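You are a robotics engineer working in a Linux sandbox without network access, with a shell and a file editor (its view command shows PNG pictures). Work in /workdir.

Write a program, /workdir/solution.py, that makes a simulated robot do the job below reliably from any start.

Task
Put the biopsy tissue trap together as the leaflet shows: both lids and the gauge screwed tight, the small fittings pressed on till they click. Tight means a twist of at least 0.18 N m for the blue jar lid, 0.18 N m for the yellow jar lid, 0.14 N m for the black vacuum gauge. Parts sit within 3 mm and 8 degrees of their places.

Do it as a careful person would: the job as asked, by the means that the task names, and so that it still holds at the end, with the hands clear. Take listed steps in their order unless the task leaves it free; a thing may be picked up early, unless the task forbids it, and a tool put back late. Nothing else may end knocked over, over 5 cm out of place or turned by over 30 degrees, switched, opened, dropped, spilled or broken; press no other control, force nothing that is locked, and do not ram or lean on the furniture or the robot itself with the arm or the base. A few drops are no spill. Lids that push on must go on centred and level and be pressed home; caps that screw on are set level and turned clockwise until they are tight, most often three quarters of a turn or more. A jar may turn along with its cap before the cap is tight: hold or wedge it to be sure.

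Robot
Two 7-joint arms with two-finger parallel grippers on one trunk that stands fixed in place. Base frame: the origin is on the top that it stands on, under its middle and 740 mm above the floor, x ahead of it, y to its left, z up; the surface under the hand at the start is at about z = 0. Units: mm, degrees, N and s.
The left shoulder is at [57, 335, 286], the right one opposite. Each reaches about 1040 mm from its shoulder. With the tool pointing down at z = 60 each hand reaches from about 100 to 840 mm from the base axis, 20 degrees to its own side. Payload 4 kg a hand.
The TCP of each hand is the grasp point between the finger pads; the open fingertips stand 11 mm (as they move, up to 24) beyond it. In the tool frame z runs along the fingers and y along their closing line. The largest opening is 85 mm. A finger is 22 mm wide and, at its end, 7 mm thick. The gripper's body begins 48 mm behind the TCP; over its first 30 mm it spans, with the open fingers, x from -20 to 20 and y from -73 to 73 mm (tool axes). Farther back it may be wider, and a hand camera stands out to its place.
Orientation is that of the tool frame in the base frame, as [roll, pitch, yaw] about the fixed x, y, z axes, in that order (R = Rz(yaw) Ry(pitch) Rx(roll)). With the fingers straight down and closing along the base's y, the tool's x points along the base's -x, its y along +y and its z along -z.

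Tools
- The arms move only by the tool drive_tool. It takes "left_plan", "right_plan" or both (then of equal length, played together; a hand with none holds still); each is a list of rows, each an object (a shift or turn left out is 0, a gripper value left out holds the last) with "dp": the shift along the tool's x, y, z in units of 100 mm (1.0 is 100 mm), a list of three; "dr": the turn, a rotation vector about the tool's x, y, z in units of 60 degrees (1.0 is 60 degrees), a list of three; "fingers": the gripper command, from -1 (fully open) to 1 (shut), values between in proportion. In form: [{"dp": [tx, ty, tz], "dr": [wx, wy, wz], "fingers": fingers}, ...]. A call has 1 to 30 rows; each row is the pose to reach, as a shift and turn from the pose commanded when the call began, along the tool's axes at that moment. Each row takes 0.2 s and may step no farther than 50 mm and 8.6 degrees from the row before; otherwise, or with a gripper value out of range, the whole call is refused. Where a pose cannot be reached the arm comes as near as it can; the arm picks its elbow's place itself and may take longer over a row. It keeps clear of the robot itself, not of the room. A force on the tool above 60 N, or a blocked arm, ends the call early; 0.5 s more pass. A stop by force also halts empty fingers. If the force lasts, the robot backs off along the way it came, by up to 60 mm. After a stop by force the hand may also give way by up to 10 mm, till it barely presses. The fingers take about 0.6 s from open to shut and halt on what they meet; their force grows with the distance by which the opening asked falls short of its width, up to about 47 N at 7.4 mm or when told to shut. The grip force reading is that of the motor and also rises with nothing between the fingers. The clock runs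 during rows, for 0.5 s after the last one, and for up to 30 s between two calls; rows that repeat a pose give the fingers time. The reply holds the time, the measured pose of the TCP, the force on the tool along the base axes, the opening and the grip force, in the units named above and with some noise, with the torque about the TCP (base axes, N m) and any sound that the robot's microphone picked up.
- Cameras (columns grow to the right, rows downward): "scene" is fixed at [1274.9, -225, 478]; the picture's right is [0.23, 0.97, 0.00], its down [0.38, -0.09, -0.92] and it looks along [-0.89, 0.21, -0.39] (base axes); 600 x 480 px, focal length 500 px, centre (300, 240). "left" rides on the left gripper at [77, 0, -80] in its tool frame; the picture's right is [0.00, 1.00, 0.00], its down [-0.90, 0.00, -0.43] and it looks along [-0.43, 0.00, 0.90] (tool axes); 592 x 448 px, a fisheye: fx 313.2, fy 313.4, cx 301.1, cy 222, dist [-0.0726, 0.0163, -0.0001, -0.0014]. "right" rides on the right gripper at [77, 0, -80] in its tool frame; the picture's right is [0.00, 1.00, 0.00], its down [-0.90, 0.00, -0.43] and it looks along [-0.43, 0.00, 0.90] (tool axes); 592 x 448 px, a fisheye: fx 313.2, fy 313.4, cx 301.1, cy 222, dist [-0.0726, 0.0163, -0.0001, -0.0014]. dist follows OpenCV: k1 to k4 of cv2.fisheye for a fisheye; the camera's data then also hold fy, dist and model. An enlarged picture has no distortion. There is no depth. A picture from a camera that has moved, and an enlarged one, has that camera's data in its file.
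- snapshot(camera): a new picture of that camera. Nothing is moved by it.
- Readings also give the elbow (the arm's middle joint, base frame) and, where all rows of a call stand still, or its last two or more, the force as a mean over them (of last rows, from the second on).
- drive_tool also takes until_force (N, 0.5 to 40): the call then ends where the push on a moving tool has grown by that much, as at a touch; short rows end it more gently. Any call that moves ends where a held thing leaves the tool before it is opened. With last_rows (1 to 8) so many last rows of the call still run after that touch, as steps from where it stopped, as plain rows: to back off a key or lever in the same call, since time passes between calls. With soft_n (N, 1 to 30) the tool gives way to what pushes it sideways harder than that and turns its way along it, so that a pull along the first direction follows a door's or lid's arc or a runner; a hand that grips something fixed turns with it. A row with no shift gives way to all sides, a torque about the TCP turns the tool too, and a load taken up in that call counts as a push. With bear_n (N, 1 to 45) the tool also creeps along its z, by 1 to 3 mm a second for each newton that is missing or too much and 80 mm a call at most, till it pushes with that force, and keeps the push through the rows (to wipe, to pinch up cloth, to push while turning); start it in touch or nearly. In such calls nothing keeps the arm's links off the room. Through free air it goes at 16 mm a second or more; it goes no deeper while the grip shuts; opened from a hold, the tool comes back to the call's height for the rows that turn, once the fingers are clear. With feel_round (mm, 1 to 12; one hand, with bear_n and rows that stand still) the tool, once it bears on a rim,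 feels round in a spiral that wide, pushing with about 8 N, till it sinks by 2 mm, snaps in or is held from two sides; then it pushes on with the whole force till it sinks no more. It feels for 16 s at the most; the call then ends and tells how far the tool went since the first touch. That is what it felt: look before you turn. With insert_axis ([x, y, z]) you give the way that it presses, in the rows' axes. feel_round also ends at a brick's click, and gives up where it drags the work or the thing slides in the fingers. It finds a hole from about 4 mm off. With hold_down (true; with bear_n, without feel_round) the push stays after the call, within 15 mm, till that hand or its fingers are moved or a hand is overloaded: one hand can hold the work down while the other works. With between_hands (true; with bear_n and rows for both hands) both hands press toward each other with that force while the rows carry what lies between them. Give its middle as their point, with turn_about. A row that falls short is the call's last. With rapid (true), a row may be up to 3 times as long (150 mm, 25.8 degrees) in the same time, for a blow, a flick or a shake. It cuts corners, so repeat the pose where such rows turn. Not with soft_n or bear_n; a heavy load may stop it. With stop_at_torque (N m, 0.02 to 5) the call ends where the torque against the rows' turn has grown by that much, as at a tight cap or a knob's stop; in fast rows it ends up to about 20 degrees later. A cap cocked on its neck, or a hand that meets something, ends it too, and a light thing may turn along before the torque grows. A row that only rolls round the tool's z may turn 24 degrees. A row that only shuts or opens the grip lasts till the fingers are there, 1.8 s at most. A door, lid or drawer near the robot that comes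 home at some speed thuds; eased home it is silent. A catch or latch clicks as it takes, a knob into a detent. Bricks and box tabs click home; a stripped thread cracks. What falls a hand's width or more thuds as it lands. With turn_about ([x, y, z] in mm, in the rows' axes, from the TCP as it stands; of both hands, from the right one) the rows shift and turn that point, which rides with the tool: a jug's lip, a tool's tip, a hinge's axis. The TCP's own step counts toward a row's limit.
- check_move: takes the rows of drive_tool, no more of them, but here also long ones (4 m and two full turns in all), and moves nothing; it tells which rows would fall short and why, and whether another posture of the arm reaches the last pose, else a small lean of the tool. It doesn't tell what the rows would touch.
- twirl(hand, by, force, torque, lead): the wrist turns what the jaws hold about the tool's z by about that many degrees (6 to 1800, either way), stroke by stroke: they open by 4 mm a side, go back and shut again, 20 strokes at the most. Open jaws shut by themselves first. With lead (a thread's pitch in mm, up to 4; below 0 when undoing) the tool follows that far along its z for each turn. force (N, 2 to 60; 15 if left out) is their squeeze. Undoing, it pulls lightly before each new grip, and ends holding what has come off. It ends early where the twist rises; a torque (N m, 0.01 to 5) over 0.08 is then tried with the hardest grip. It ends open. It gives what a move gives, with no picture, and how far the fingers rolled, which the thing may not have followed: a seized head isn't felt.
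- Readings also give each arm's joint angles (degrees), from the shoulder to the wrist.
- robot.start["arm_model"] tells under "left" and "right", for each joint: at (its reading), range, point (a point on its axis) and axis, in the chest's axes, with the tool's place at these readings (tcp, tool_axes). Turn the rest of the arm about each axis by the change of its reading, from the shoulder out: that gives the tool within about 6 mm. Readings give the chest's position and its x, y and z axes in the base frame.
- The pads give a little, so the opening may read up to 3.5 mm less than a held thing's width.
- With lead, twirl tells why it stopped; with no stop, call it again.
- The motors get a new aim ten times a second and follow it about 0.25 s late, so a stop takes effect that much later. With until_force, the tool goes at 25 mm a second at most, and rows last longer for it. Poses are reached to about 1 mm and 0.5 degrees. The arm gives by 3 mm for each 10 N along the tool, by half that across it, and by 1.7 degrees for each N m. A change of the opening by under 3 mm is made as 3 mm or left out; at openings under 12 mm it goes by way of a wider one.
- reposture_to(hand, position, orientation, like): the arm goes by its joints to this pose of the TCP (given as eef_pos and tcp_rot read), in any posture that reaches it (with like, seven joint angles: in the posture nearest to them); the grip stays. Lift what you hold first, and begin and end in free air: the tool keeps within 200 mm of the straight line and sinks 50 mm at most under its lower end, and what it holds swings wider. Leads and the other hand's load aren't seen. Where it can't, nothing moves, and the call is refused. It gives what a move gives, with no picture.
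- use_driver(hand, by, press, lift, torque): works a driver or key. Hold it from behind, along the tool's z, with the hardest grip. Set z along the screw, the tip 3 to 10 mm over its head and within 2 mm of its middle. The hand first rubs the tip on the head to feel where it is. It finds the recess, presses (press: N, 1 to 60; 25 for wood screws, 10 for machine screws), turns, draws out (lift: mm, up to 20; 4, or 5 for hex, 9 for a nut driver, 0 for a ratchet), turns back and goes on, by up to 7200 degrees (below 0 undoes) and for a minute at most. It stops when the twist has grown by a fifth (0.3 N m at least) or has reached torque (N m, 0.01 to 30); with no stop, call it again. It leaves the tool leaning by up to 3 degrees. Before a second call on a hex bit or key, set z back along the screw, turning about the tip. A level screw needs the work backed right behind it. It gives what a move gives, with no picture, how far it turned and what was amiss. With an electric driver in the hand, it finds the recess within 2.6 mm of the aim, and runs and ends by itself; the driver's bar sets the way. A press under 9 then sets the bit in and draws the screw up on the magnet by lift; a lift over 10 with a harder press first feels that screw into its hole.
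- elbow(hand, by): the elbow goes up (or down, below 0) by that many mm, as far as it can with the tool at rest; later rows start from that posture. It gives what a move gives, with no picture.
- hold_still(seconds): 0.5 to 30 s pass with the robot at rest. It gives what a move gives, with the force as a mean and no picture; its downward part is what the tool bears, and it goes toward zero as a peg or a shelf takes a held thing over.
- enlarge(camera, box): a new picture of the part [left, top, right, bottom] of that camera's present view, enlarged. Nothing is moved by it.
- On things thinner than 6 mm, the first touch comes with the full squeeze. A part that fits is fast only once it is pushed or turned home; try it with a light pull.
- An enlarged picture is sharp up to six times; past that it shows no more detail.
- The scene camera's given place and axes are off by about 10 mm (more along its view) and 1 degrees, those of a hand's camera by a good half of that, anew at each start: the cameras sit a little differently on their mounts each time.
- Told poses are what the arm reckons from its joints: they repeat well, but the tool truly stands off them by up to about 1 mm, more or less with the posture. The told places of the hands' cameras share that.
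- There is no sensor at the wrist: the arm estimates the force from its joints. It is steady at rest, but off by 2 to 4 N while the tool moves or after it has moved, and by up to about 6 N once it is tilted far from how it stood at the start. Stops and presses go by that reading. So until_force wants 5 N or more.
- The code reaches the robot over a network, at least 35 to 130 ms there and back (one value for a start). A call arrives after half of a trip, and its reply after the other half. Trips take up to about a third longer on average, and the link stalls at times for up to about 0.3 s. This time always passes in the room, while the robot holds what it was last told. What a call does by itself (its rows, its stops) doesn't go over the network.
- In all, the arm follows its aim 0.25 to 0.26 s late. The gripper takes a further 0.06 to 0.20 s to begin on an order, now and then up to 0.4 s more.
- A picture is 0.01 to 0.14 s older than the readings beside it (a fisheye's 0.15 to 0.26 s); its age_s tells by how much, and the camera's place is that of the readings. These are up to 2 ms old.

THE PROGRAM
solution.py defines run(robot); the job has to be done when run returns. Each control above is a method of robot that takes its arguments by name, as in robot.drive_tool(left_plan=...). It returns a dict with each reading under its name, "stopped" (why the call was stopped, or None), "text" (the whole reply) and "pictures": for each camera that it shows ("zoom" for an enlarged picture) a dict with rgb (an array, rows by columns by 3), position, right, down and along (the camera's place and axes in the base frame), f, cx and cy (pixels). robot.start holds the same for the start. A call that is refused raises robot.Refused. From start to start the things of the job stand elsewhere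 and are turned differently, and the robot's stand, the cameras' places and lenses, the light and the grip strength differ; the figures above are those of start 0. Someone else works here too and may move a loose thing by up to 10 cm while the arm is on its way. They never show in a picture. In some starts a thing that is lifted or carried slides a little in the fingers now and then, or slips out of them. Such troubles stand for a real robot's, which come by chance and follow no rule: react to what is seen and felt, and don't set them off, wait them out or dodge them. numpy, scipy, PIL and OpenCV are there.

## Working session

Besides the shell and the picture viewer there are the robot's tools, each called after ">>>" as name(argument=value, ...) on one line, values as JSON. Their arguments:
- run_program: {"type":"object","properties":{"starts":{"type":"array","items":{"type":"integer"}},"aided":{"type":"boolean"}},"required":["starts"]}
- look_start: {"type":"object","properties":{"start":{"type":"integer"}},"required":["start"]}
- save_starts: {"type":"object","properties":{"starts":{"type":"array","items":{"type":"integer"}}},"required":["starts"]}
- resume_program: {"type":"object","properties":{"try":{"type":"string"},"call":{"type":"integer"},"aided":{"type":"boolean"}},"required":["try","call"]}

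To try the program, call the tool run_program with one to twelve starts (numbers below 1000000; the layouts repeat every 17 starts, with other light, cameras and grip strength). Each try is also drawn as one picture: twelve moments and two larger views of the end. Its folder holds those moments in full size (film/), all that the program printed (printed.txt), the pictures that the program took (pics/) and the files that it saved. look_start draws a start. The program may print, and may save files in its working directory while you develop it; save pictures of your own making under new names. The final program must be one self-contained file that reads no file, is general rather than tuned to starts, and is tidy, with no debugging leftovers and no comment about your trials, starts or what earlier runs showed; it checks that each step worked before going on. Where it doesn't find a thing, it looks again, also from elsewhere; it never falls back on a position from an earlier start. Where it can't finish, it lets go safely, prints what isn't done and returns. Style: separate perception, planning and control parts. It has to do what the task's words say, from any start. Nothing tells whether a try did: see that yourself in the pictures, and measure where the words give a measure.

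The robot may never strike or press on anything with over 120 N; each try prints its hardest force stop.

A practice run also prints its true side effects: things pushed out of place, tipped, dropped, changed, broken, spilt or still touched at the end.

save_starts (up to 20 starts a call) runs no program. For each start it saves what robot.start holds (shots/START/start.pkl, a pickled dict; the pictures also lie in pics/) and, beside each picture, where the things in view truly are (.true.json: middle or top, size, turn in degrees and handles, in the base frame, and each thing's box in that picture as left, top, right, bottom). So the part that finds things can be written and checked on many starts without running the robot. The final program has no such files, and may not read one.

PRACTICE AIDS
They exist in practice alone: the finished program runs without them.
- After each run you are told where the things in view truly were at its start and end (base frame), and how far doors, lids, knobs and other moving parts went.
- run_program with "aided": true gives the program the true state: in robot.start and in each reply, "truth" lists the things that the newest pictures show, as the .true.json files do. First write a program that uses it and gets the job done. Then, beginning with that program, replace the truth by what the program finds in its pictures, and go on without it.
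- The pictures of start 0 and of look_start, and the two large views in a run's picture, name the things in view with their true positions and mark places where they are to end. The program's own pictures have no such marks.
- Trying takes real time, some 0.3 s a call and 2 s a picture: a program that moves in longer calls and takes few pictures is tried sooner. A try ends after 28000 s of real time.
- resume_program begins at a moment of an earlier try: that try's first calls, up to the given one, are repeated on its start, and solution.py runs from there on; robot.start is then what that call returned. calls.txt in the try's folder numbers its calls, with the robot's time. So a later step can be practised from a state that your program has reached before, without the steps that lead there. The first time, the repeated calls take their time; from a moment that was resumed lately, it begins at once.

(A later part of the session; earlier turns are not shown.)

```bash
cd /workdir; cat src/d_planning.py
```

```text
# ======================================================================================
# Planning
# ======================================================================================

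UPPER_ARM, FOREARM, HAND = 420.8, 314.3, 309.5
CAMERA_AT = np.array([77.0, 0.0, -80.0])
LEFT, RIGHT = 1, -1
OPEN = 85.0
HIGH = 380.0     # a height at which the hands are well above everything on the table
SIDEWAYS = 62.0  # the lean from which on a hand counts as coming from the side
CAP_PLAY = 12.0  # how much wider than a cap the fingers open between two strokes
SAG = 50.0       # how far the elbow may sink below its planned place
WINDING = 30.0   # the length of a stroke beside the hand that holds the jar


def shoulder(side):
    return SHOULDER * [1, side, 1]


def tool_pose(point, yaw, pitch=0.0, roll=0.0):
    """The tool pointing down with its camera toward `yaw`; a positive pitch lifts the camera."""
    return Pose(turn(z=yaw) @ np.diag([1.0, -1, -1]) @ turn(y=pitch) @ turn(x=roll), point)


def station(side, x, y):
    """The pose from which a hand's camera looks down on a place; y counts toward its own side."""
    axes = tool_pose((0, 0, 0), 0, 10)
    return axes.shifted(np.array([x, side * y, 470.0]) - axes @ CAMERA_AT)


def parked(side):
    """Where a hand waits while the other one is at work."""
    return station(side, 420, 400)


def yaw_and_lean(pose):
    """Splits the tool's orientation into a yaw and a following lean about a level axis."""
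    axis = np.cross(UP, -pose.axis)
    lean = unit(axis) * np.degrees(np.arctan2(norm(axis), -pose.axis[2]))
    return bearing((turn(*-lean) @ pose.R)[:, 0]), lean


def fingertips(opening):
    """How far the fingertips stand beyond the TCP."""
    return np.sqrt(57.15 ** 2 - (opening / 2 - 5.5) ** 2) - 32.9


def finger_blocks(opening):
    half, tip = opening / 2, fingertips(opening)
    return [block for side in (-1, 1) for block in (
        Block((-12, 12), (side * (half - 0.5), side * (half + 15)), (tip - 38, tip + 1)),
        Block((-20, 20), (side * half, side * (half + 33)), (tip - 60, tip - 37)))]


@lru_cache
def hand_spheres(opening):
    """Spheres (x, y, z, radius) in the tool's frame that make up the hand, and its fingers."""
    half, tip = opening / 2, fingertips(opening)
    fingers = [(9, half + 2, tip - 2, 2), (9, half + 5, tip - 2, 2),
               (3, half + 3.5, tip - 3.5, 3.5), (7.5, half + 4.5, tip - 7, 4),
               (9.5, half + 4, tip - 15, 2), (9.5, half + 4, tip - 27, 2)]
    fingers += [(4.5, half + 7, tip - back, 7.2) for back in (13, 22, 31)]
    links = [(6, half + 10, tip - 42, 9), (6, half + 25, tip - 51, 9), (12, half + 4, tip - 48, 8),
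             (12, half / 2 + 7, -62, 9), (0, max(half + 28, 46), -56, 13), (0, 56, -76, 17),
             (0, 22, -82, 26)]
    body = [(0, 0, -112, 42), (0, 0, -145, 46), (0, 0, -185, 47), (0, 0, -225, 47),
            (0, 0, -265, 48), (0, 0, -HAND, 55), (82, 0, -92, 22), (55, 0, -110, 15),
            (-47, 0, -83, 18), (-47, 0, -104, 18), (62, 26, -146, 29), (62, -26, -146, 29)]
    mirrors = lattice([-1, 1], [-1, 1], [1], [1])[:, None]
    return (np.vstack([np.unique((links * mirrors).reshape(-1, 4), axis=0), body]),
            (fingers * mirrors).reshape(-1, 4))


def posture(side, pose):
    """The joint angles that reach a pose with the elbow up, and the elbow's place.

    The wrist is bent down for a hand that comes from above, and up for one that comes sideways.
    """
    reach = pose.p - HAND * pose.axis - shoulder(side)
    cosine = (reach @ reach - UPPER_ARM ** 2 - FOREARM ** 2) / (2 * UPPER_ARM * FOREARM)
    bend = np.arccos(np.clip(cosine, -1, 1))
    lift = (np.arctan2(norm(reach[:2]), reach[2])
            - np.arctan2(FOREARM * np.sin(bend), UPPER_ARM + FOREARM * np.cos(bend)))
    swing, (lift, bend) = turn(z=bearing(reach)), np.degrees([lift, bend])
    wrist = (swing @ turn(y=lift + bend)).T @ pose.R @ np.diag([-1.0, -1, 1])
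    way = -1 if pose.tilt < 180 - SIDEWAYS else 1
    joints = [-side * bearing(reach), lift, 0.0, bend, side * bearing(way * wrist[:, 2]),
              way * np.degrees(np.arccos(np.clip(wrist[2, 2], -1, 1))),
              side * bearing(way * wrist[2] * [-1, 1, 1])]
    return np.array(joints), shoulder(side) + UPPER_ARM * (swing @ turn(y=lift))[:, 2]


def arm_spheres(side, pose, opening):
    """Spheres in the base frame that make up a whole arm; those of the fingers come last."""
    elbow, wrist = posture(side, pose)[1] - SAG * UP, pose.p - HAND * pose.axis
    links = np.r_[np.linspace(shoulder(side), elbow, 10)[3:], np.linspace(elbow, wrist, 6)[1:-1]]
    hand = np.vstack(hand_spheres(opening))
    return np.r_[np.c_[links, np.full(len(links), 50.0)], np.c_[pose @ hand[:, :3], hand[:, 3]]]


def parked_spheres(side):
    """Spheres around a parked arm and its column, with the margin that the robot itself keeps."""
    column = np.linspace([*shoulder(side)[:2], 0, 50], [*shoulder(side) + 100 * UP, 50], 11)
    return np.r_[column, arm_spheres(side, parked(side), OPEN)] + [0, 0, 0, 16]


def strain(side, pose):
    """Zero for a comfortable pose, more near the joints' ends, infinite beyond reach."""
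    joints = posture(side, pose)[0]
    swing, (bend, twist, flex, roll) = joints[0], np.abs(joints[3:])
    excess = np.array([(swing - 35) / 60, (55 - bend) / 35, (bend - 125) / 17, (twist - 80) / 60,
                       (35 - flex) / 23, (flex - 100) / 13, (roll - 100) / 45])
    return np.inf if excess.max() > 1 else 6 * np.sum(np.maximum(excess, 0) ** 2)


def headroom(side, pose):
    """How far the hand can rise from a pose."""
    for lift in np.arange(0, 400 - pose.p[2], 12):
        bend, _, flex = posture(side, pose.raised(lift + 12))[0][3:6]
        if bend < 15 or flex > 112:
            return lift
    return max(400 - pose.p[2], 0)


@dataclass
class Option:
    """A pose that one hand could take, with its opening and what speaks against it."""

    side: int
    pose: Pose
    opening: float
    cost: float = 0.0
    then: Pose = None   # the pose that the part at hand is to be left in
    width: float = 0.0  # of what the fingers shut on

    def resembles(self, other):
        step = self.pose.inverse @ other.pose
        return self.side == other.side and norm(step.p) < 25 and norm(turn_of(step.R)) < 18


class Planner:
    """Chooses poses and routes that keep a hand, and what it holds, off the known things."""

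    ROOMY = 22.0

    def __init__(self, scene, without=(), load=None, hold=None):
        """`load` has the points of a held part; `hold` is the option that the other hand keeps."""
        self.scene, self.tree = scene, cKDTree(scene.points(without), balanced_tree=False)
        self.load = np.zeros((0, 3)) if load is None else load[::max(1, len(load) // 70)]
        self.other_arm = {side: parked_spheres(-side) for side in (LEFT, RIGHT)}
        if hold:
            self.other_arm[-hold.side] = arm_spheres(hold.side, hold.pose, hold.width)

    def clearance(self, side, poses, opening, grazing=False):
        """Per pose, the smallest gap; when `grazing`, the fingers may come near the table."""
        spheres = np.array([np.r_[arm_spheres(side, pose, opening),
                                  np.pad(pose @ self.load, ((0, 0), (0, 1)))] for pose in poses])
        centres, radii = spheres[..., :3], spheres[0, :, 3]
        gaps = np.empty(centres.shape[:2])
        for group in (radii < 10, radii >= 10):
            gaps[:, group] = self.tree.query(
                centres[:, group], distance_upper_bound=radii[group].max() + self.ROOMY)[0]
        other = self.other_arm[side]
        apart = cdist(centres.reshape(-1, 3), other[:, :3]) - other[:, 3]
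        gaps = np.minimum(gaps, apart.min(1).reshape(gaps.shape))
        counted = slice(-len(hand_spheres(opening)[1]) - len(self.load) if grazing else None)
        gaps[:, counted] = np.minimum(gaps[:, counted], centres[:, counted, 2] - TRAY_FLOOR)
        return np.minimum((gaps - radii).min(1), self.ROOMY)

    def choose(self, options, least=2.5, approach=(), accept=lambda option: True):
        """The best option that is in reach and clear, as are its poses `approach` farther back."""
        ranked = [(option.cost + strain(option.side, option.pose), option) for option in options]
        best, best_cost = None, np.inf
        for cost, option in sorted(ranked, key=lambda entry: entry[0]):
            if cost + 45 / self.ROOMY >= best_cost:
                break
            poses = [option.pose] + [backed(option.pose, way) for way in approach]
            gap = self.clearance(option.side, poses, option.opening, grazing=True).min()
            if (gap >= least and cost + 45 / gap < best_cost
                    and strain(option.side, poses[-1]) < np.inf and accept(option)):
                best, best_cost = option, cost + 45 / gap
        return best

    def route(self, side, start, goal, opening):
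        """Poses from start to goal that pass low over whatever is in the way."""
        best = self._over_things(side, arc(side, start, goal), opening)
        if best[0] < 0.7:
            inner = min(start.p, goal.p, key=lambda point: norm(point[:2]))
            hub = inner + 130 * heading(np.clip(bearing(inner), -45, 45))
            stops = [start, Pose(start.R, hub), Pose(goal.R, hub), goal]
            path = [pose for a, b in zip(stops, stops[1:]) for pose in arc(side, a, b)]
            best = max(best, self._over_things(side, path, opening), key=lambda entry: entry[0])
        return best[1]

    def _over_things(self, side, path, opening):
        """Lifts a path where needed; gives the share of the wanted gap that it keeps, and it."""
        way = progress(path, 1.0)
        first, last = np.maximum(self.clearance(side, [path[0], path[-1]], opening), 4) - 0.5
        wanted = np.minimum(np.minimum(first + 0.3 * way, last + 0.3 * (way[-1] - way)),
                            self.ROOMY - 0.5)
        lifts, most = np.zeros(len(path)), np.array([headroom(side, pose) for pose in path])
        for k, pose in enumerate(path[1:-1], 1):
            best = -np.inf
            for lift in np.arange(0, most[k] + 1, 12):
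                gap = min(self.clearance(side, [pose.raised(lift)], opening)[0], wanted[k])
                if gap - 0.03 * lift > best:
                    best, lifts[k] = gap - 0.03 * lift, lift
                if gap == wanted[k]:
                    break
        heights = np.array([pose.p[2] for pose in path])
        slope = np.maximum(np.abs(way - way[:, None]) - 30, 0)
        lifts = np.minimum((heights + lifts - 0.9 * slope).max(1) - heights, most)
        lifted = [pose.raised(lift) for pose, lift in zip(path, lifts)]
        kept = (self.clearance(side, lifted, opening) / wanted).min()
        return kept, [lifted[0]] + lifted + [lifted[-1], path[-1]]

    def viewpoint(self, side, point, yaw, opening, distance=190.0, slant=6.0, spread_by=180):
        """A pose, with about that yaw, from which the hand's camera looks at a point."""
        options = []
        for twist, farther, off, pitch in lattice(np.arange(-spread_by, spread_by + 1, 20),
                                                  [0, 50, 120], [slant, slant + 17], [0, -15, 15]):
            axes = tool_pose((0, 0, 0), yaw + twist, pitch)
            aim = CAMERA_AT + (distance + farther) * turn(y=-off)[:, 2]
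            cost = abs(twist) / 25 + farther / 25 + (off - slant) / 8 + abs(pitch) / 6
            options.append(Option(side, axes.shifted(point - axes @ aim), opening, cost))
        screens = self.scene.screens() + [(block, Pose()) for block in TRUNK_SCREENS]
        probes = point + lattice([-12, 12], [-12, 12], [0])

        def in_sight(option):
            eye = option.pose @ CAMERA_AT
            return not any(solid.blocks(pose.inverse @ probes, pose.inverse @ eye).any()
                           for solid, pose in screens)

        best = self.choose(options, 12, accept=in_sight)
        return best and best.pose

    def free_places(self, near, room=42.0):
        """Places on the table or a tray with room around them, the nearest first.

        Those by the table's edge, from where a part might roll off, come late.
        """
        inland = Plan.depth(self.scene.table)
        places = Plan.cells.reshape(*Plan.size, 2)[::6, ::6][inland[::6, ::6] > room + 20]
        places = np.c_[places, [self.scene.floor(place) for place in places]]
        places = places[self.tree.query(places + 8 * UP)[0] > room]
        places = places[Plan.at(self.scene.open_cells(), places)]
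        risk = np.maximum(140 - Plan.at(inland, places), 0) * (places[:, 2] == 0)
        return places[np.argsort(norm(places - near) + 4 * risk)]


def progress(path, lever):
    """How far along a path each of its poses lies; a degree of turn counts as `lever` mm."""
    return np.cumsum([norm(b.p - a.p) + lever * norm(turn_of(a.R.T @ b.R))
                      for a, b in zip(path[:1] + path, path)])


def legs(path):
    """Cuts a path into legs within which the elbow cannot sink far."""
    numbered = zip(progress(path, 8.0) // 480, path)
    return [[pose for _, pose in leg] for _, leg in groupby(numbered, key=lambda entry: entry[0])]


def backed(pose, way):
    """The pose that the tool comes from: back along its axis and, if it leans, higher."""
    return pose.shifted(way * unit(UP - pose.axis))


def arc(side, start, goal):
    """Poses from start to goal on a curve about the shoulder, never across the wrist's end."""
    def polar(pose):
        radial = pose.p - shoulder(side)
        yaw, lean = yaw_and_lean(pose)
        swing = bearing(radial)
        return np.r_[swing, norm(radial[:2]), pose.p[2], wrap(yaw - swing), lean]

    first, last = polar(start), polar(goal)
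    change = np.abs(last - first)
    count = int(np.ceil(max(norm(goal.p - start.p) / 25, (change[3] + norm(change[4:])) / 12, 1)))
    poses = []
    for swing, radius, height, twist, *lean in np.linspace(first, last, count + 1):
        point = shoulder(side) * [1, 1, 0] + radius * heading(swing) + height * UP
        poses.append(tool_pose(point, swing + twist).turned(turn(*lean), point))
    return poses


def gripping(point, axes, width, overhang):
    """The tool, turned as `axes`, with its fingertips `overhang` beyond a point between them."""
    return Pose(axes.R, point + (overhang - fingertips(width)) * axes.axis)


def above(pose, openings, point, normal):
    """The pose, moved along a plane's normal just so far that the fingertips clear the plane."""
    corners = pose @ np.vstack([lattice([-11, 11], [-half - 7, half + 7], [fingertips(2 * half)])
                                for half in np.divide(openings, 2)])
    return pose.shifted(max(0.0, 1.6 - ((corners - point) @ normal).min()) * normal)


def openings(width):
    """Openings with which to come at something, each with its cost."""
    return [(min(width + 20, OPEN), 0.0), (width + 13, 1.5), (width + 8, 5.0)]


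def grips(tool, width, cost, then=None):
    """The options of either hand to take something in that pose."""
    return [Option(side, tool, opening, cost + extra, then, width)
            for side in (LEFT, RIGHT) for opening, extra in openings(width)]


def upright_grips(part, pose):
    """Ways to take a standing part from above."""
    if part.round:
        for yaw, pitch in lattice(np.arange(0, 360, 10), [0, -10, 10, -20, 20]):
            axes = tool_pose(pose.p, yaw, pitch)
            tool = gripping(pose @ (0, 0, part.tips + 5), axes, part.width, 5)
            yield from grips(above(tool, [part.width], pose.p, UP), part.width, abs(pitch) / 1.5)
        return
    leans = [0, -10, 10, -20, 20, -30, 30]
    for flip, along, pitch, roll in lattice([-90, 90], [0, -14, 14], leans, leans):
        axes = tool_pose(pose.p, flip, pitch, roll)
        tool = gripping(np.array([0, along, part.waist]), axes, part.width, part.waist - part.tips)
        yield from grips(pose @ tool, part.width, abs(along) / 3 + np.hypot(pitch, roll) / 3)


def leg_grips(part, pose, spot):
    """Ways to take the standing pipe by its leg over a spot, to pull it off there."""
    leg = np.array([0, 42 * np.sign((pose.inverse @ spot)[1]), 27])
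    for flip, pitch, roll in lattice([-90, 90], [0, -10, 10, -20, 20], [0, -15, 15]):
        tool = gripping(leg, tool_pose(leg, flip, pitch, roll), part.width, 9)
        yield from grips(pose @ tool, part.width, abs(pitch) / 10 + abs(roll) / 2, pose)


def righting_grips(part, pose, floor):
    """Ways to take a toppled part and turn it as near upright as one move can.

    The hand slants toward the part's top, so that it slants the other way afterwards.
    """
    angle = pose.tilt - min(rest.tilt for rest in part.rests if pose.tilt - rest.tilt < 105)
    for toward in range(0, 360, 20) if abs(pose.axis[2]) > 0.98 else [bearing(pose.axis)]:
        righted = pose.turned(turn(*angle * heading(toward - 90)), pose.p)
        for slant, flipped, along in lattice(np.arange(max(angle - 58, 0), 59, 3), [0, 1], [0, 4]):
            axes = tool_pose(pose.p, toward + 180 * flipped, slant if flipped else -slant)
            tool = gripping(pose @ (0, 0, part.waist + along), axes, part.width, 7)
            tool = above(tool, [part.width], floor * UP, UP)
            if righted.tilt < 20:
                tool = above(tool, [part.width], pose.p, pose.axis)
            yield from grips(tool, part.width, max(slant, angle - slant) / 8 + along / 2, righted)


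def freeing_grips(part, pose, floor):
    """Ways to lift a toppled part out of a tight spot as it lies: across it, or by its ends."""
    toward, length = bearing(pose.axis), part.shape.height
    across = [(flip, pitch, roll, pose @ (0, 0, part.waist + along), part.width, abs(along) / 2)
              for flip, pitch, roll, along in lattice(
                  [0, 180], np.arange(-24, 37, 12), [0, -7, 7, -14, 14], [0, 4, -5, -10])]
    by_ends = [(flip, pitch, 0, pose @ (0, 0, length / 2) + aside * heading(toward + 90), length,
                4 + abs(aside) / 2)
               for flip, pitch, aside in lattice([-90, 90], np.arange(-24, 37, 12), [0, -5, 5])]
    if length > 50 or abs(pose.axis[2]) > 0.2:
        by_ends = []
    for flip, pitch, roll, point, width, cost in across + by_ends:
        tool = gripping(point, tool_pose(point, toward + flip, pitch, roll), width, 7)
        for option in grips(tool, width, cost + abs(pitch) / 6 + abs(roll) / 2, pose):
            option.pose = above(tool, [width, option.opening], floor * UP, UP)
            if option.pose.p[2] - tool.p[2] < 5:
                yield option


def hover_height(part, pose, tool):
    """How far the tool has to back off for its fingertips to be well above a part."""
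    lowest = min((tool @ (side, 0, fingertips(part.width)))[2] for side in (-11, 11))
    rise = (pose @ part.shape.points)[:, 2].max() + 14 - lowest
    return max(rise / unit(UP - tool.axis)[2], 25.0)


def coaxial(part):
    """The names of the things right under a part on the trap, which the fingers come close to."""
    stacked = [name for name, other in PARTS.items() if other.seat[:2] == part.seat[:2]]
    return ["stand", *stacked, *part.carriers]


def plan_pick(scene, part, hand_costs, shunned):
    """How to take a loose part so that it can then be mounted, or else be put down better.

    A grip like one of those `shunned` is the last resort.
    """
    pose, snag = scene.loose[part.name], scene.snag(part)
    floor, planner = scene.floor(pose @ part.core), Planner(scene, [part.name])
    if snag and not part.round:
        kinds = [list(leg_grips(part, pose, snag[1]))]
    elif pose.tilt < 20:
        kinds = [list(upright_grips(part, pose))]
    else:
        kinds = [list(righting_grips(part, pose, floor)), list(freeing_grips(part, pose, floor))]

    def useful(option):
        held = option.pose.inverse @ pose
        if snag and not plan_steadying(scene, snag[0], option):
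            return False
        if option.then is None:
            return plan_seat(scene, part, option.side, held) is not None
        return plan_put_down(scene, part, option.side, held, option.then) is not None

    def clean(option):
        closing = np.linspace(option.width, option.opening, 4)[:-1]
        return (not any(map(option.resembles, shunned))
                and all(planner.clearance(option.side, [option.pose], step, grazing=True)[0] > 0
                        for step in closing) and useful(option))

    for options in kinds:
        for option in options:
            option.cost += hand_costs[option.side]
    for least, accept in ((3.0, clean), (0.2, clean), (0.2, useful)):
        for options in kinds:
            best = planner.choose(options, least, approach=(12, 28, 50), accept=accept)
            if best:
                return best
    raise Trouble(f"there is no way to take the {part.name}")


def plan_put_down(scene, part, side, held, rest):
    """How to set a held part down, tilted as `rest` is, in a free place not far from there."""
    def next_grip(pose):
        axes = tool_pose(pose.p, bearing(pose.axis), -40 * (pose.tilt > 20))
        return gripping(pose @ part.core, axes, part.width, 0)

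    def handy(option):
        tool = next_grip(option.then)
        return option.then.tilt < 20 or (strain(side, tool) < 3 and planner.clearance(
            side, [tool], option.opening, grazing=True)[0] > 8)

    planner, tried = Planner(scene, [part.name]), []
    opening = min(np.ptp((held @ part.shape.points)[:, 1]) + 16, OPEN)
    near = 0.7 * rest.p + 0.3 * (shoulder(side) + 430 * heading(-15 * side))
    for place in planner.free_places(near):
        if len(tried) < 30 and all(norm(place - other) > 70 for other in tried):
            tried.append(place)
            poses = [set_down(part, pose, place) for pose in spun(rest, place, range(0, 360, 20))]
            options = [Option(side, pose @ held.inverse, opening, 0.0, pose)
                       for pose in poses]
            options = [option for option in options if strain(side, option.pose) < 4]
            best = planner.choose(options, approach=(20, 50), accept=handy)
            if best:
                return best
    return None


def plan_seat(scene, part, side, held):
    """How to hold a part where it is let go of on the trap; None if there is no way."""
    poses = [scene.stand @ Pose(turn(z=spin), (*part.seat[:2], part.lowest))
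             for spin in (range(0, 360, 10) if part.round else (90, 270))]
    options = [Option(side, pose @ held.inverse, opening, cost, pose)
               for pose in poses for opening, cost in openings(part.width)]
    return Planner(scene, coaxial(part)).choose(options, approach=(20, 45))


def plan_lookout(scene, part, held, option):
    """A pose a little short of an option, from which the camera sees past the held part."""
    load, lift = held @ part.shape.points, part.entry - part.lowest
    planner = Planner(scene, load=load)
    mouth = option.then.raised(lift) @ part.shape.points[part.shape.points[:, 2] < 1.5][::5]
    in_the_way = np.vstack([load, hand_spheres(part.width)[1][:, :3]])
    best = []
    for rise, back, aside in lattice([28, 42, 60, 85], [0, 15, 30, 45, 60], [0, -25, 25]):
        shift = option.pose.R @ [-back, aside, 0] * [1, 1, 0]
        tool = option.pose.raised(lift + rise).shifted(shift)
        rays = unit(tool.inverse @ mouth - CAMERA_AT)
        hidden = (norm(np.cross((in_the_way - CAMERA_AT)[:, None], rays)).min(0) < 3).mean()
        tight = max(10 - planner.clearance(option.side, [tool], part.width)[0], 0)
        best.append((rise + back + 1.5 * abs(aside) + 150 * hidden + 40 * tight, tool))
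    return min(best, key=lambda entry: entry[0])[1]


def plan_stroke(scene, part, side):
    """The yaw at which a hand best starts to turn a cap, and how far it can turn it at once."""
    point = scene.stand @ part.seat + (part.tips + fingertips(part.width) - 4) * UP
    yaws = bearing(point - shoulder(side)) + np.arange(135, -136, -5)
    poses = [tool_pose(point, yaw) for yaw in yaws]
    gaps = Planner(scene, coaxial(part)).clearance(side, poses, part.width + CAP_PLAY, grazing=True)
    free = (gaps > 3.5) & np.isfinite([strain(side, pose) for pose in poses])
    edges = np.flatnonzero(np.diff(np.r_[False, free, False])).reshape(-1, 2)
    first, after = max(edges, key=lambda run: run[1] - run[0], default=(0, 1))
    return yaws[first], yaws[first] - yaws[after - 1]


def windings(part, hold):
    """Ways for the free hand to start a stroke on a lid: over the other's fingers, leaning away."""
    axis = hold.then.p * [1, 1, 0]
    for twist, pitch in lattice([0, -8, 8], [-20, -25, -32, 30, 35]):
        yaw = bearing(hold.pose.axis) + 180 * (pitch > 0) + WINDING / 2 + twist
        tool = gripping(axis + (part.seat[2] + 13) * UP, tool_pose(axis, yaw, pitch), part.width, 5)
        yield Option(-hold.side, tool, part.width + CAP_PLAY, abs(pitch) / 15 + abs(twist) / 2)


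def plan_winding(scene, part, hold):
    """Where the free hand starts a stroke on a lid whose jar is held; None if there is no way."""
    planner = Planner(scene, coaxial(part), hold=hold)

    def can_turn(option):
        poses = [option.pose.turned(turn(z=-WINDING * share), hold.then.p) for share in (0.5, 1)]
        return (strain(option.side, poses[-1]) < np.inf
                and planner.clearance(option.side, poses, option.opening).min() >= 5)

    best = planner.choose(windings(part, hold), 5, approach=(20, 45), accept=can_turn)
    return best and best.pose


def way_down(hold):
    """The poses through which a hand comes down to the side of a jar."""
    hover = backed(hold.pose, 70)
    return [hover.raised(rise) for rise in np.linspace(HIGH - hover.p[2], 0, 8)]


def plan_hold(scene, part, tried):
    """How a hand can hold the jar under a lid from the side, unlike the holds `tried`, or None."""
    lid, width = scene.stand @ scene.mounted[part.name], PARTS[part.carriers[0]].width
    planner, options = Planner(scene), []
    for side, yaw, pitch, height in lattice([LEFT, RIGHT], np.arange(0, 360, 5), [70, 65],
                                            np.arange(35, part.seat[2] - 18, 6.5)):
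        point = np.r_[lid.p[:2], height]
        tool = gripping(point, tool_pose(point, yaw, pitch), width, 4)
        fresh = all(other.side != side or other.pose.axis @ tool.axis < 0.92 for other in tried)
        if fresh and strain(side, tool) < np.inf:
            hold = Option(int(side), tool, OPEN, then=lid, width=width)
            turner = min(way.cost + strain(way.side, way.pose) for way in windings(part, hold))
            options += [replace(hold, opening=opening, cost=cost + height / 10 + turner)
                        for opening, cost in openings(part.width)[:2]]

    def workable(hold):
        return (planner.clearance(hold.side, way_down(hold), hold.opening).min() > 12
                and all(strain(hold.side, pose) < np.inf for pose in way_down(hold))
                and plan_winding(scene, part, hold))

    return planner.choose(options, 4, approach=(20, 45), accept=workable)


def plan_steadying(scene, tray, grip):
    """Where the free hand's shut fingertips can press a tray down near a grip; or None."""
    options = []
    for x, y in lattice(np.arange(-90, 91, 10), np.arange(-120, 121, 10)):
        point = tray @ (x, y, TRAY_FLOOR + 3)
        away = (point - grip.pose.p) * [1, 1, 0]
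        for yaw, lean in lattice(np.arange(0, 360, 30), [0, 10, 20]) if norm(away) < 110 else []:
            axes = tool_pose(point, yaw).turned(turn(*lean * heading(bearing(away) + 90)), point)
            options.append(Option(-grip.side, gripping(point, axes, 0, 0), 0,
                                  norm(away) / 3 + lean / 10))
    best = Planner(scene, hold=grip).choose(options, 10, approach=(20, 45))
    return best and best.pose


def plan_push(scene, part, side, top, yaw):
    """The pose, with about that yaw, in which the shut fingertips touch the top of a fitting."""
    options = [Option(side, tool_pose(top + fingertips(0) * UP, yaw + twist), 0, abs(twist) / 60)
               for twist in range(-180, 180, 10)]
    best = Planner(scene, coaxial(part)).choose(options, approach=(20, 45))
    if best is None:
        raise Trouble(f"there is no room to press the {part.name}")
    return best.pose


def set_down(part, pose, place):
    """The part, turned as in that pose, resting with its core over a place."""
    lowest = (pose @ part.shape.points)[:, 2].min()
    return pose.shifted(place - np.r_[(pose @ part.core)[:2], lowest])
```

```bash
cd /workdir; cat src/f_job.py
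```

```text
# ======================================================================================
# The job
# ======================================================================================

ATTEMPTS = 7
TIGHT = 0.4  # N m: the twist at which a cap counts as stalled, well above what the task asks
STALLS = 5   # so many strokes in a row have to stall, since the torque is only an estimate
STATIONS = [(420, 400), (740, 200), (580, 150), (390, 150), (200, 170)]  # of the left camera
MORE_STATIONS = [(660, 330), (680, 50), (480, 260), (300, 300), (300, 60)]
# Bright colours are read first, so that the plain and the clear parts have few places left.
READING_ORDER = sorted(PARTS.values(), key=lambda part: (
    not part.colour, part.colour == "grey", part.name not in ("float cage", "vacuum gauge"),
    -part.shape.radius))


class Job:
    """Mounts the parts one after the other, with one hand at work and the other one parked."""

    def __init__(self, robot):
        self.link, self.scene = Link(robot), Scene()
        self.arms = {LEFT: Arm(self.link, "left", LEFT), RIGHT: Arm(self.link, "right", RIGHT)}
        self.arm = self.arms[LEFT]  # the one at work
        self.mark = 0               # how many sounds were heard before the latest part went on
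        self.hold = None            # how the other one holds a jar, while it does
        self.holds = {}             # name of a lid: the holds on its jar that have been tried
        self.mishaps = Counter()    # side: how often that hand has failed at the present step
        self.grips = []             # the grips that have been chosen in the present step
        self.shunned = []           # those of them that were chosen before the latest trouble
        self.last_seen = {}         # name: where a part that has gone missing was last

    # ---------------------------------------------------------------- moving about

    def planner(self):
        return Planner(self.scene, load=self.arm.load, hold=self.hold)

    def travel(self, goal, opening=None):
        arm = self.arm
        widest = max(arm.opening, opening or 0)
        route = legs(self.planner().route(arm.side, arm.aim, goal, widest))
        for leg in route:
            arm.move(leg, opening=opening, within=5 if leg is route[-1] else 40)
            arm.lift_elbow()

    def park(self):
        self.travel(parked(self.arm.side))

    def use(self, side):
        if side != self.arm.side:
            self.park()
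            self.arm = self.arms[side]

    def view(self, point, yaw=None, opening=None, **options):
        """Takes the working hand's camera to where it looks at a point."""
        yaw = self.arm.yaw if yaw is None else yaw
        pose = self.planner().viewpoint(self.arm.side, point, yaw, opening or self.arm.opening,
                                        **options)
        if pose is None:
            raise Trouble(f"the {self.arm.name} hand has no view of {np.round(point)}")
        self.travel(pose, opening)

    def zoom(self, points, margin):
        return self.arm.zoom(points, margin, self.scene.screens())

    def take_stations(self):
        for arm in self.arms.values():
            arm.move([arm.aim.raised(HIGH - arm.aim.p[2])])
        for side, arm in self.arms.items():
            arm.reposture(parked(side))

    # ---------------------------------------------------------------- getting an overview

    def overview(self, stations):
        """Pictures of the whole table, by the side of the hand that took them."""
        views = {}
        for side in (self.arm.side, -self.arm.side):
            self.use(side)
            views[side] = []
            for x, y in stations:
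                self.travel(station(side, x, y), OPEN)
                views[side] += self.arm.panorama(self.scene.screens())
        return views

    def survey(self):
        """Finds the stand and the leaflet, trains both cameras, and then finds all the rest."""
        scene, views = self.scene, {LEFT: [], RIGHT: []}
        self.take_stations()
        for stations in (STATIONS, MORE_STATIONS):
            for side, pictures in self.overview(stations).items():
                views[side] += pictures
                self.arms[side].camera.balance(sharp(views[side]))
            score, stand = max((find_stand(sharp(pictures)) for pictures in views.values()),
                               key=lambda result: result[0])
            if score > SURE:
                scene.stand = stand
                for side, arm in self.arms.items():
                    calibrate(arm.camera, sharp(views[side]), stand, 0.01)
                scene.read_furniture(views[LEFT] + views[RIGHT])
            if scene.leaflet:
                break
        if scene.stand is None:
            raise Trouble("the stand was not found")
        for side in (self.arm.side, -self.arm.side):
            self.use(side)
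            self.train_camera(scene.screened(sharp(views[side])))
        scene.read_furniture(views[LEFT] + views[RIGHT])
        for part in READING_ORDER:
            scene.read_part(part, scene.screened(sharp(views[LEFT] + views[RIGHT])))
        if len(scene.loose) < len(PARTS):
            self.search_table(MORE_STATIONS)

    def train_camera(self, pictures):
        """Looks at the stand from several sides to learn how the camera sits on its hand."""
        middle = self.scene.stand @ (0, 0, 15)
        ahead = bearing(middle - shoulder(self.arm.side))
        for twist, distance in ((110, 240), (55, 330), (0, 240), (-55, 330), (-110, 240)):
            self.view(middle, ahead + twist, distance=distance, slant=14, spread_by=40)
            pictures.append(self.zoom(self.scene.stand @ STAND.points, 25))
        self.scene.stand = calibrate(self.arm.camera, pictures, self.scene.stand, 20)

    def search_table(self, stations):
        """Looks all over the table for the parts whose place is not known."""
        pictures = sharp(sum(self.overview(stations).values(), []))
        for part in READING_ORDER:
            if part.name not in self.scene.loose and part.name not in self.scene.mounted:
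                self.scene.read_part(part, pictures)

    def search(self, part):
        """Looks for a missing part around its last place and, failing that, all over."""
        near = self.last_seen.get(part.name)
        if near is not None:
            pictures = []
            for twist in (50, -50):
                ahead = bearing(near - shoulder(self.arm.side))
                self.view(near * [1, 1, 0], ahead + twist, OPEN, distance=370, slant=14)
                pictures += sharp(self.arm.panorama(self.scene.screens()))
                pictures.append(self.zoom(np.array([near * [1, 1, 0]]), 90))
            self.scene.read_part(part, pictures, near)
        for stations in (STATIONS, MORE_STATIONS):
            if part.name not in self.scene.loose:
                self.search_table(stations)
        if part.name not in self.scene.loose:
            raise Trouble(f"the {part.name} was not found")

    # ---------------------------------------------------------------- fetching a part

    def missing(self, part, near):
        """Notes that a part is not where it was thought to be; gives the trouble to raise."""
        self.scene.loose.pop(part.name, None)
        self.scene.mounted.pop(part.name, None)
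        self.last_seen[part.name] = near
        return Trouble(f"the {part.name} is not in its place")

    def look_at(self, part, anew):
        """Corrects a loose part's pose from where the hand is; `anew` tries all of its rests."""
        pose = self.scene.loose[part.name]
        picture = self.zoom(pose @ part.shape.points, 22)
        if not self.scene.check_part(part, picture, anew):
            raise self.missing(part, pose.p)

    def choose_grip(self, part):
        """Plans a grip, by choice for the hand at work unless that has failed at this part."""
        costs = {side: (side != self.arm.side) + 3 * self.mishaps[side] for side in self.arms}
        grip = plan_pick(self.scene, part, costs, self.shunned)
        self.grips.append(grip)
        self.use(grip.side)
        return grip

    def size_up(self, part):
        """Has a close look at a loose part and its neighbours; gives the grip for it."""
        if part.name not in self.scene.loose:
            self.search(part)
        grip = self.choose_grip(part)
        self.view(self.scene.loose[part.name] @ part.core, yaw_and_lean(grip.pose)[0], grip.opening)
        self.look_at(part, anew=True)
        self.scene.check_around(self.scene.loose[part.name].p,
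                                self.arm.snapshot(self.scene.screens()))
        return self.choose_grip(part)

    def fetch(self, part):
        """Takes a part upright into a hand; one that has toppled is stood up first."""
        for _ in range(4):
            if self.arm.part is None:
                self.take(part, self.size_up(part))
            if self.grips[-1].then is None:
                return
            self.put_down()
        raise Trouble(f"the {part.name} does not stay upright")

    def take(self, part, grip):
        """Grips a loose part and lifts it a little."""
        arm, before = self.arm, self.scene.loose[part.name]
        rise = hover_height(part, before, grip.pose)
        self.travel(backed(grip.pose, rise), grip.opening)
        self.look_at(part, anew=False)
        pose, snag = self.scene.loose[part.name], self.scene.snag(part)
        tool = grip.pose.shifted((pose @ part.core) - (before @ part.core))
        steadying = snag and plan_steadying(self.scene, snag[0], replace(grip, pose=tool))
        arm.move([backed(tool, rise)])
        if arm.feel(tool, 10, 5.0):
            raise Trouble(f"the fingers met something on their way to the {part.name}")
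        arm.centre(tool, 0.8)
        arm.grip(part, grip.width)
        held = arm.pose.inverse @ pose
        if steadying:
            with self.tray_held(steadying):
                if not arm.pull(34):
                    arm.release(grip.opening)
                    raise Trouble(f"the {part.name} does not come off the tray")
        arm.part, arm.held = part, held.shifted((held @ part.core) * [0, -1, 0])
        self.last_seen[part.name] = self.scene.loose.pop(part.name).p
        arm.move([tool.raised(25)], 12)

    @contextmanager
    def swapped(self):
        """Puts the other hand to work for a while; the present one stays where it is."""
        arm = self.arm
        self.hold = Option(arm.side, arm.pose, arm.opening, width=arm.opening)
        self.arm = self.arms[-arm.side]
        try:
            yield self.arm
        finally:
            self.arm, self.hold = arm, None

    @contextmanager
    def tray_held(self, tool):
        """Has the other hand press a tray down with its fingertips, in the pose `tool`."""
        try:
            with self.swapped() as holder:
                self.travel(backed(tool, 40), 0)
                holder.move([tool.raised(10)], 12)
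                holder.feel(tool.raised(-6))
                for force in (15, 30, 45, 45):
                    holder.press(force, hold_down=True)
            yield
        finally:
            with self.swapped() as holder:
                holder.follow([backed(holder.pose, 50)], 15)
                self.park()

    def put_down(self):
        """Sets the held part down in a free place: as its grip was meant for, or else upright."""
        arm, part = self.arm, self.arm.part
        rest = self.grips[-1].then or Pose(p=arm.pose.p)
        option = plan_put_down(self.scene, part, arm.side, arm.held, rest)
        if option is None:
            raise Trouble(f"there is no room to put the {part.name} down")
        self.travel(option.pose.raised(30))
        self.measure_hold(arm.zoom(arm.pose @ arm.load, 12))
        tool = option.then @ arm.held.inverse
        arm.move([tool.raised(5)], 12)
        arm.feel(tool.raised(-1.5), 6, 2.0)
        self.scene.loose[part.name] = option.then
        arm.release(option.opening)
        arm.move([backed(arm.aim, hover_height(part, option.then, tool))], 15)

    # ---------------------------------------------------------------- mounting it

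    def measure_hold(self, picture):
        """Corrects the pose of the held part in the hand, and screens it off in the picture."""
        arm = self.arm
        score, pose = find_held(arm.part, arm.pose, arm.held, picture)
        if score > LIKELY:
            arm.held = arm.pose.inverse @ pose
        picture.screens.append((arm.part.shape, arm.pose @ arm.held))

    def locate_trap(self, pictures):
        """Corrects the pose of the stand; if the pictures don't show it, looks from farther off."""
        if self.scene.check_stand(pictures):
            return
        before = self.scene.stand
        self.view(before.p, distance=370, slant=14)
        found = self.scene.check_stand(self.arm.panorama(self.scene.screens()), reach=120)
        if not found or norm(self.scene.stand.p - before.p) > 4:
            raise Trouble("the stand is not in its place")

    def mount(self, part):
        """Sets the held part onto its place and lets go of it."""
        arm = self.arm
        option = plan_seat(self.scene, part, arm.side, arm.held)
        if option is None:
            self.put_down()
            raise Trouble(f"the {part.name} can't be mounted from this grip")
        spin = (self.scene.stand.inverse @ option.then).R
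        for groping in (2.5, 3, 4):
            self.travel(plan_lookout(self.scene, part, arm.held, option))
            mouth = self.scene.stand @ (*part.seat[:2], part.entry)
            close = self.zoom(np.vstack([arm.pose @ arm.load, mouth]), 30)
            wide = arm.snapshot(self.scene.screens())
            self.measure_hold(close)
            wide.screens.append(close.screens[-1])
            self.locate_trap([close, wide])
            seat = self.scene.seat_for(part, spin, close)
            if self.insert(part, seat, groping):
                self.scene.mounted[part.name] = self.scene.stand.inverse @ seat.raised(part.travel)
                arm.release(option.opening)
                arm.move([arm.aim.raised(hover_height(part, option.then, option.pose))], 20)
                return
        self.put_down()
        raise Trouble(f"the {part.name} did not go onto its place")

    def insert(self, part, seat, groping):
        """Lowers the held part toward its seat; True if it has gone past the rim or pin.

        If it catches, the hand feels for the way in, at most `groping` to each side.
        """
        arm = self.arm

        def tool(height):
            return seat.raised(height - part.seat[2]) @ arm.held.inverse

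        def height():
            return (arm.pose @ arm.held).p[2] - seat.p[2] + part.seat[2]

        self.travel(tool(part.entry + 14))
        arm.centre(tool(part.entry + 3))
        engaged = max(part.entry - 3, part.lowest + 2.4)
        arm.feel(tool(part.lowest - 1.5), 7)
        if part.joint == "screw" and part.carriers:
            arm.wiggle(7, 2)
        if height() > engaged:
            arm.feel_round(10, groping)
        if part.lowest + 2.5 < height() <= engaged:
            arm.feel(arm.aim.raised(part.lowest - height()), 12)
        if height() > min(engaged, part.lowest + 8):
            arm.move([arm.aim.raised(part.entry + 8 - height())], 10)
            return False
        return True

    def inspect(self, part, travel=0.0):
        """Looks whether a part sits in its place, at most `travel` above it; gives its pose."""
        scene, level, askew = self.scene, self.scene.mounted[part.name], None
        for twist, slant in ((0, 6), (70, 20), (-140, 20)):
            pose = scene.stand @ level
            self.view(pose @ (0, 0, part.shape.height), self.arm.yaw + twist,
                      distance=170 + 2 * (slant - 6), slant=slant)
            close = self.zoom(pose @ part.shape.points, 35)
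            self.locate_trap([close, self.arm.snapshot(scene.screens())])
            score, pose = scene.find_mounted(part, close)
            if score < LIKELY:
                continue
            foot = scene.stand.inverse @ pose.p
            miss = foot - part.seat
            if norm(miss[:2]) < 4.5 and miss[2] < travel + 4 and pose.tilt < 8:
                scene.mounted[part.name] = Pose(level.R, np.r_[foot[:2], level.p[2]])
                return scene.stand @ scene.mounted[part.name]
            askew = pose
        if askew is None:
            raise self.missing(part, scene.stand @ part.seat)
        del scene.mounted[part.name]
        scene.loose[part.name] = askew
        raise Trouble(f"the {part.name} sits askew")

    # ---------------------------------------------------------------- fastening it

    def press_home(self, part, pose):
        """Pushes a fitting with the shut fingertips till it has clicked."""
        arm, top, mark = self.arm, pose @ (0, 0, part.shape.height), self.mark
        if self.link.clicked_since(mark):
            return
        tool = plan_push(self.scene, part, arm.side, top, arm.yaw)
        self.travel(tool.raised(25), 0)
        arm.centre(tool.raised(5), 0.6)
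        if not arm.feel(tool.raised(-5), 6, 2.0):
            raise self.missing(part, top)
        for force in (12, 23, 34, 45, 45):
            if not self.link.clicked_since(mark):
                arm.press(force)
        if not self.link.clicked_since(mark):
            arm.feel(arm.aim.raised(-8), 11, 1.0)
        arm.follow([arm.aim.raised(45)], 15)
        if not self.link.clicked_since(mark):
            raise Trouble(f"the {part.name} has not clicked")

    def stroke(self, part, start, angle, push, stride, **options):
        """Grips a cap, turns it clockwise under a push, lets go and turns the hand back."""
        arm = self.arm
        arm.move([start])
        arm.grip(part, part.width)
        arm.bear(push, 5)
        went, stopped = arm.roll(angle, stride, bear_n=push, **options)
        arm.bear(2)
        arm.release(part.width + CAP_PLAY)
        arm.roll(-went, 22)
        return went, stopped

    def screw_down(self, part, pose, bearing_down=False):
        """Turns a cap from above: a lid by its thread's length, the gauge till it is tight.

        With `bearing_down`, a lid gets a few more strokes under a push that wedges its jar.
        """
        arm, opening, whole = self.arm, part.width + CAP_PLAY, 360 * part.turns
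        sunk = ((self.scene.stand @ part.seat) - pose.p) * UP
        point = pose @ (0, 0, part.tips + fingertips(part.width)) + sunk
        (first, reach), turned, stalls = plan_stroke(self.scene, part, arm.side), 0.0, 0
        if reach < 25:
            raise Trouble(f"there is no room to turn the {part.name}")

        def start():
            return tool_pose(point, first).raised(-sunk[2] * max(1 - turned / whole, 0))

        self.travel(start().raised(part.shape.height + 8), opening)
        arm.move([start()], 12)
        if bearing_down:
            for _ in range(5):
                self.stroke(part, start(), min(reach, 45), 42, 8)
        elif part.carriers:
            while turned < whole - 5:
                turned += self.stroke(part, start(), min(reach, whole - turned), 17, 15)[0]
        else:
            while stalls < (2 if turned > whole - 15 else STALLS):
                if turned > 1.6 * whole:
                    raise Trouble(f"the {part.name} does not get tight")
                free = whole - 50 - turned
                angle, stride = (free, 9) if free > 20 and not stalls else (80, 3)
                went, stopped = self.stroke(part, start(), min(reach, angle), 10, stride,
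                                            stop_at_torque=TIGHT)
                turned, stalls = turned + went, (stalls + 1) * (stopped and went < 12)
        arm.move([arm.aim.raised(part.shape.height + 10)], 15)
        self.scene.mounted[part.name] = self.scene.mounted[part.name].shifted(sunk)

    @contextmanager
    def jar_held(self, jar, hold):
        """Has one hand hold a jar from the side while the other one is at work."""
        self.use(hold.side)
        self.park()
        holder, way = self.arm, way_down(hold)
        holder.reposture(way[0])
        try:
            for leg in (way[1:4], way[4:] + [backed(hold.pose, 45)]):
                holder.move(leg, opening=hold.opening)
                holder.lift_elbow()
            if holder.feel(hold.pose, 10, 5.0):
                raise Trouble(f"the fingers met something on their way to the {jar.name}")
            holder.centre(hold.pose, 0.8)
            holder.grip(jar, hold.width)
            self.arm, self.hold = self.arms[-hold.side], hold
            yield
        finally:
            self.arm, self.hold = holder, None
            holder.release(hold.opening)
            holder.follow([pose for pose in way[::-1] if pose.p[2] > holder.pose.p[2]], 25)
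            holder.reposture(parked(holder.side))

    def wind(self, part, start):
        """Turns a lid by one stroke at most, till the hand on its jar feels the twist.

        Gives how far it went.
        """
        arm, holder = self.arm, self.arms[self.hold.side]
        arm.move([start])
        arm.grip(part, part.width)
        at_rest = holder.reading("moment")[2]
        for angle in np.linspace(0, WINDING, 6)[1:]:
            poses = [start.turned(turn(z=back - angle), self.hold.then.p) for back in (4, 2, 0)]
            if arm.follow(poses, stop_at_torque=3 * TIGHT):
                break
            if at_rest - holder.reading("moment")[2] > TIGHT:
                break
        arm.release(part.width + CAP_PLAY)
        return angle

    def wind_tight(self, part):
        """Turns a lid in short strokes beside the hand that holds its jar, till it stalls."""
        arm, start = self.arm, plan_winding(self.scene, part, self.hold)
        opening, turned, stalls = part.width + CAP_PLAY, 0.0, 0
        try:
            self.travel(backed(start, 45), opening)
            if arm.feel(start, 10, 5.0):
                raise Trouble(f"the fingers met something on their way to the {part.name}")
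            while stalls < 3:
                if turned > 360 * part.turns + 60:
                    raise Trouble(f"the {part.name} does not get tight")
                went = self.wind(part, start)
                turned, stalls = turned + went, (stalls + 1) * (went < WINDING / 2)
        finally:
            arm.release(opening)
            arm.follow([backed(arm.aim, 45)], 15)
            self.park()

    def screw_tight(self, part, pose):
        """Turns a lid or the gauge to the end of its thread."""
        if self.scene.mounted[part.name].p[2] > part.seat[2] + 1:
            self.screw_down(part, pose)
            pose = self.inspect(part, 2 * bool(part.carriers))
        if part.carriers:
            tried = self.holds.setdefault(part.name, [])
            hold = plan_hold(self.scene, part, tried) if len(tried) < 3 else None
            if hold is None:
                self.screw_down(part, pose, bearing_down=True)
            else:
                tried.append(hold)
                with self.jar_held(PARTS[part.carriers[0]], hold):
                    self.wind_tight(part)
            self.inspect(part)

    # ---------------------------------------------------------------- the whole job

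    def see_to(self, part):
        """Mounts a part unless it is mounted, looks at it and fastens it."""
        if part.name not in self.scene.mounted:
            self.fetch(part)
            self.mark = len(self.link.sounds)
            self.mount(part)
        if part.joint == "screw":
            self.use(max((self.arm.side, -self.arm.side),
                         key=lambda side: min(plan_stroke(self.scene, part, side)[1], 80)))
        pose = self.inspect(part, part.travel)
        if part.joint == "press":
            self.press_home(part, pose)
        if part.joint == "screw":
            self.screw_tight(part, pose)

    def persist(self, step, *arguments):
        """Takes a step, trying again after trouble; True if that has worked."""
        self.mishaps, self.grips, self.shunned = Counter(), [], []
        for _ in range(ATTEMPTS):
            try:
                step(*arguments)
                return True
            except Trouble as trouble:
                print(f"Trouble: {trouble}.")
                self.mishaps[self.arm.side] += 1
                self.shunned = list(self.grips)
                self.recover(trouble)
        return False

    def recover(self, trouble):
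        """Brings the working hand back into free air, and parks it if trouble recurs."""
        arm = self.arm
        if isinstance(trouble, Slipped):
            self.missing(arm.part, (arm.pose @ arm.held).p)
            arm.part = arm.held = None
        if arm.part is None and arm.reading("finger_force") > 10 and arm.opening > 3:
            arm.release(min(arm.opening + 12, OPEN))
        arm.aim = arm.pose
        try:
            if arm.pose.p[2] < 200:
                clear = backed(arm.aim, 40)
                arm.follow([clear, clear.raised(max(160 - arm.aim.p[2], 0))], 20)
            if arm.contorted and arm.part is None:
                arm.follow([arm.aim.raised(HIGH - arm.aim.p[2])])
                arm.reposture(parked(arm.side))
            elif self.mishaps[arm.side] > 1:
                self.park()
        except Slipped as slip:
            self.recover(slip)
        except Trouble as further:
            print(f"Trouble: {further}.")

    def withdraw(self):
        """Lets go of what is still held and takes the working hand away from the trap."""
        for _ in range(3):
            try:
                if self.arm.part:
                    self.put_down()
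                return self.park()
            except Trouble as trouble:
                self.recover(trouble)

    def run(self):
        """Does the job; gives the names of the parts that are left undone."""
        undone = list(PARTS)
        if self.persist(self.survey):
            while undone and self.persist(self.see_to, PARTS[undone[0]]):
                del undone[0]
        # Nothing fastens the pipe, so it is looked at once more.
        if not undone and not self.persist(self.see_to, PARTS["link pipe"]):
            undone.append("link pipe")
        self.withdraw()
        return undone


def run(robot):
    undone = Job(robot).run()
    print(f"Not done: {', '.join(undone)}." if undone else "The trap is put together.")
```

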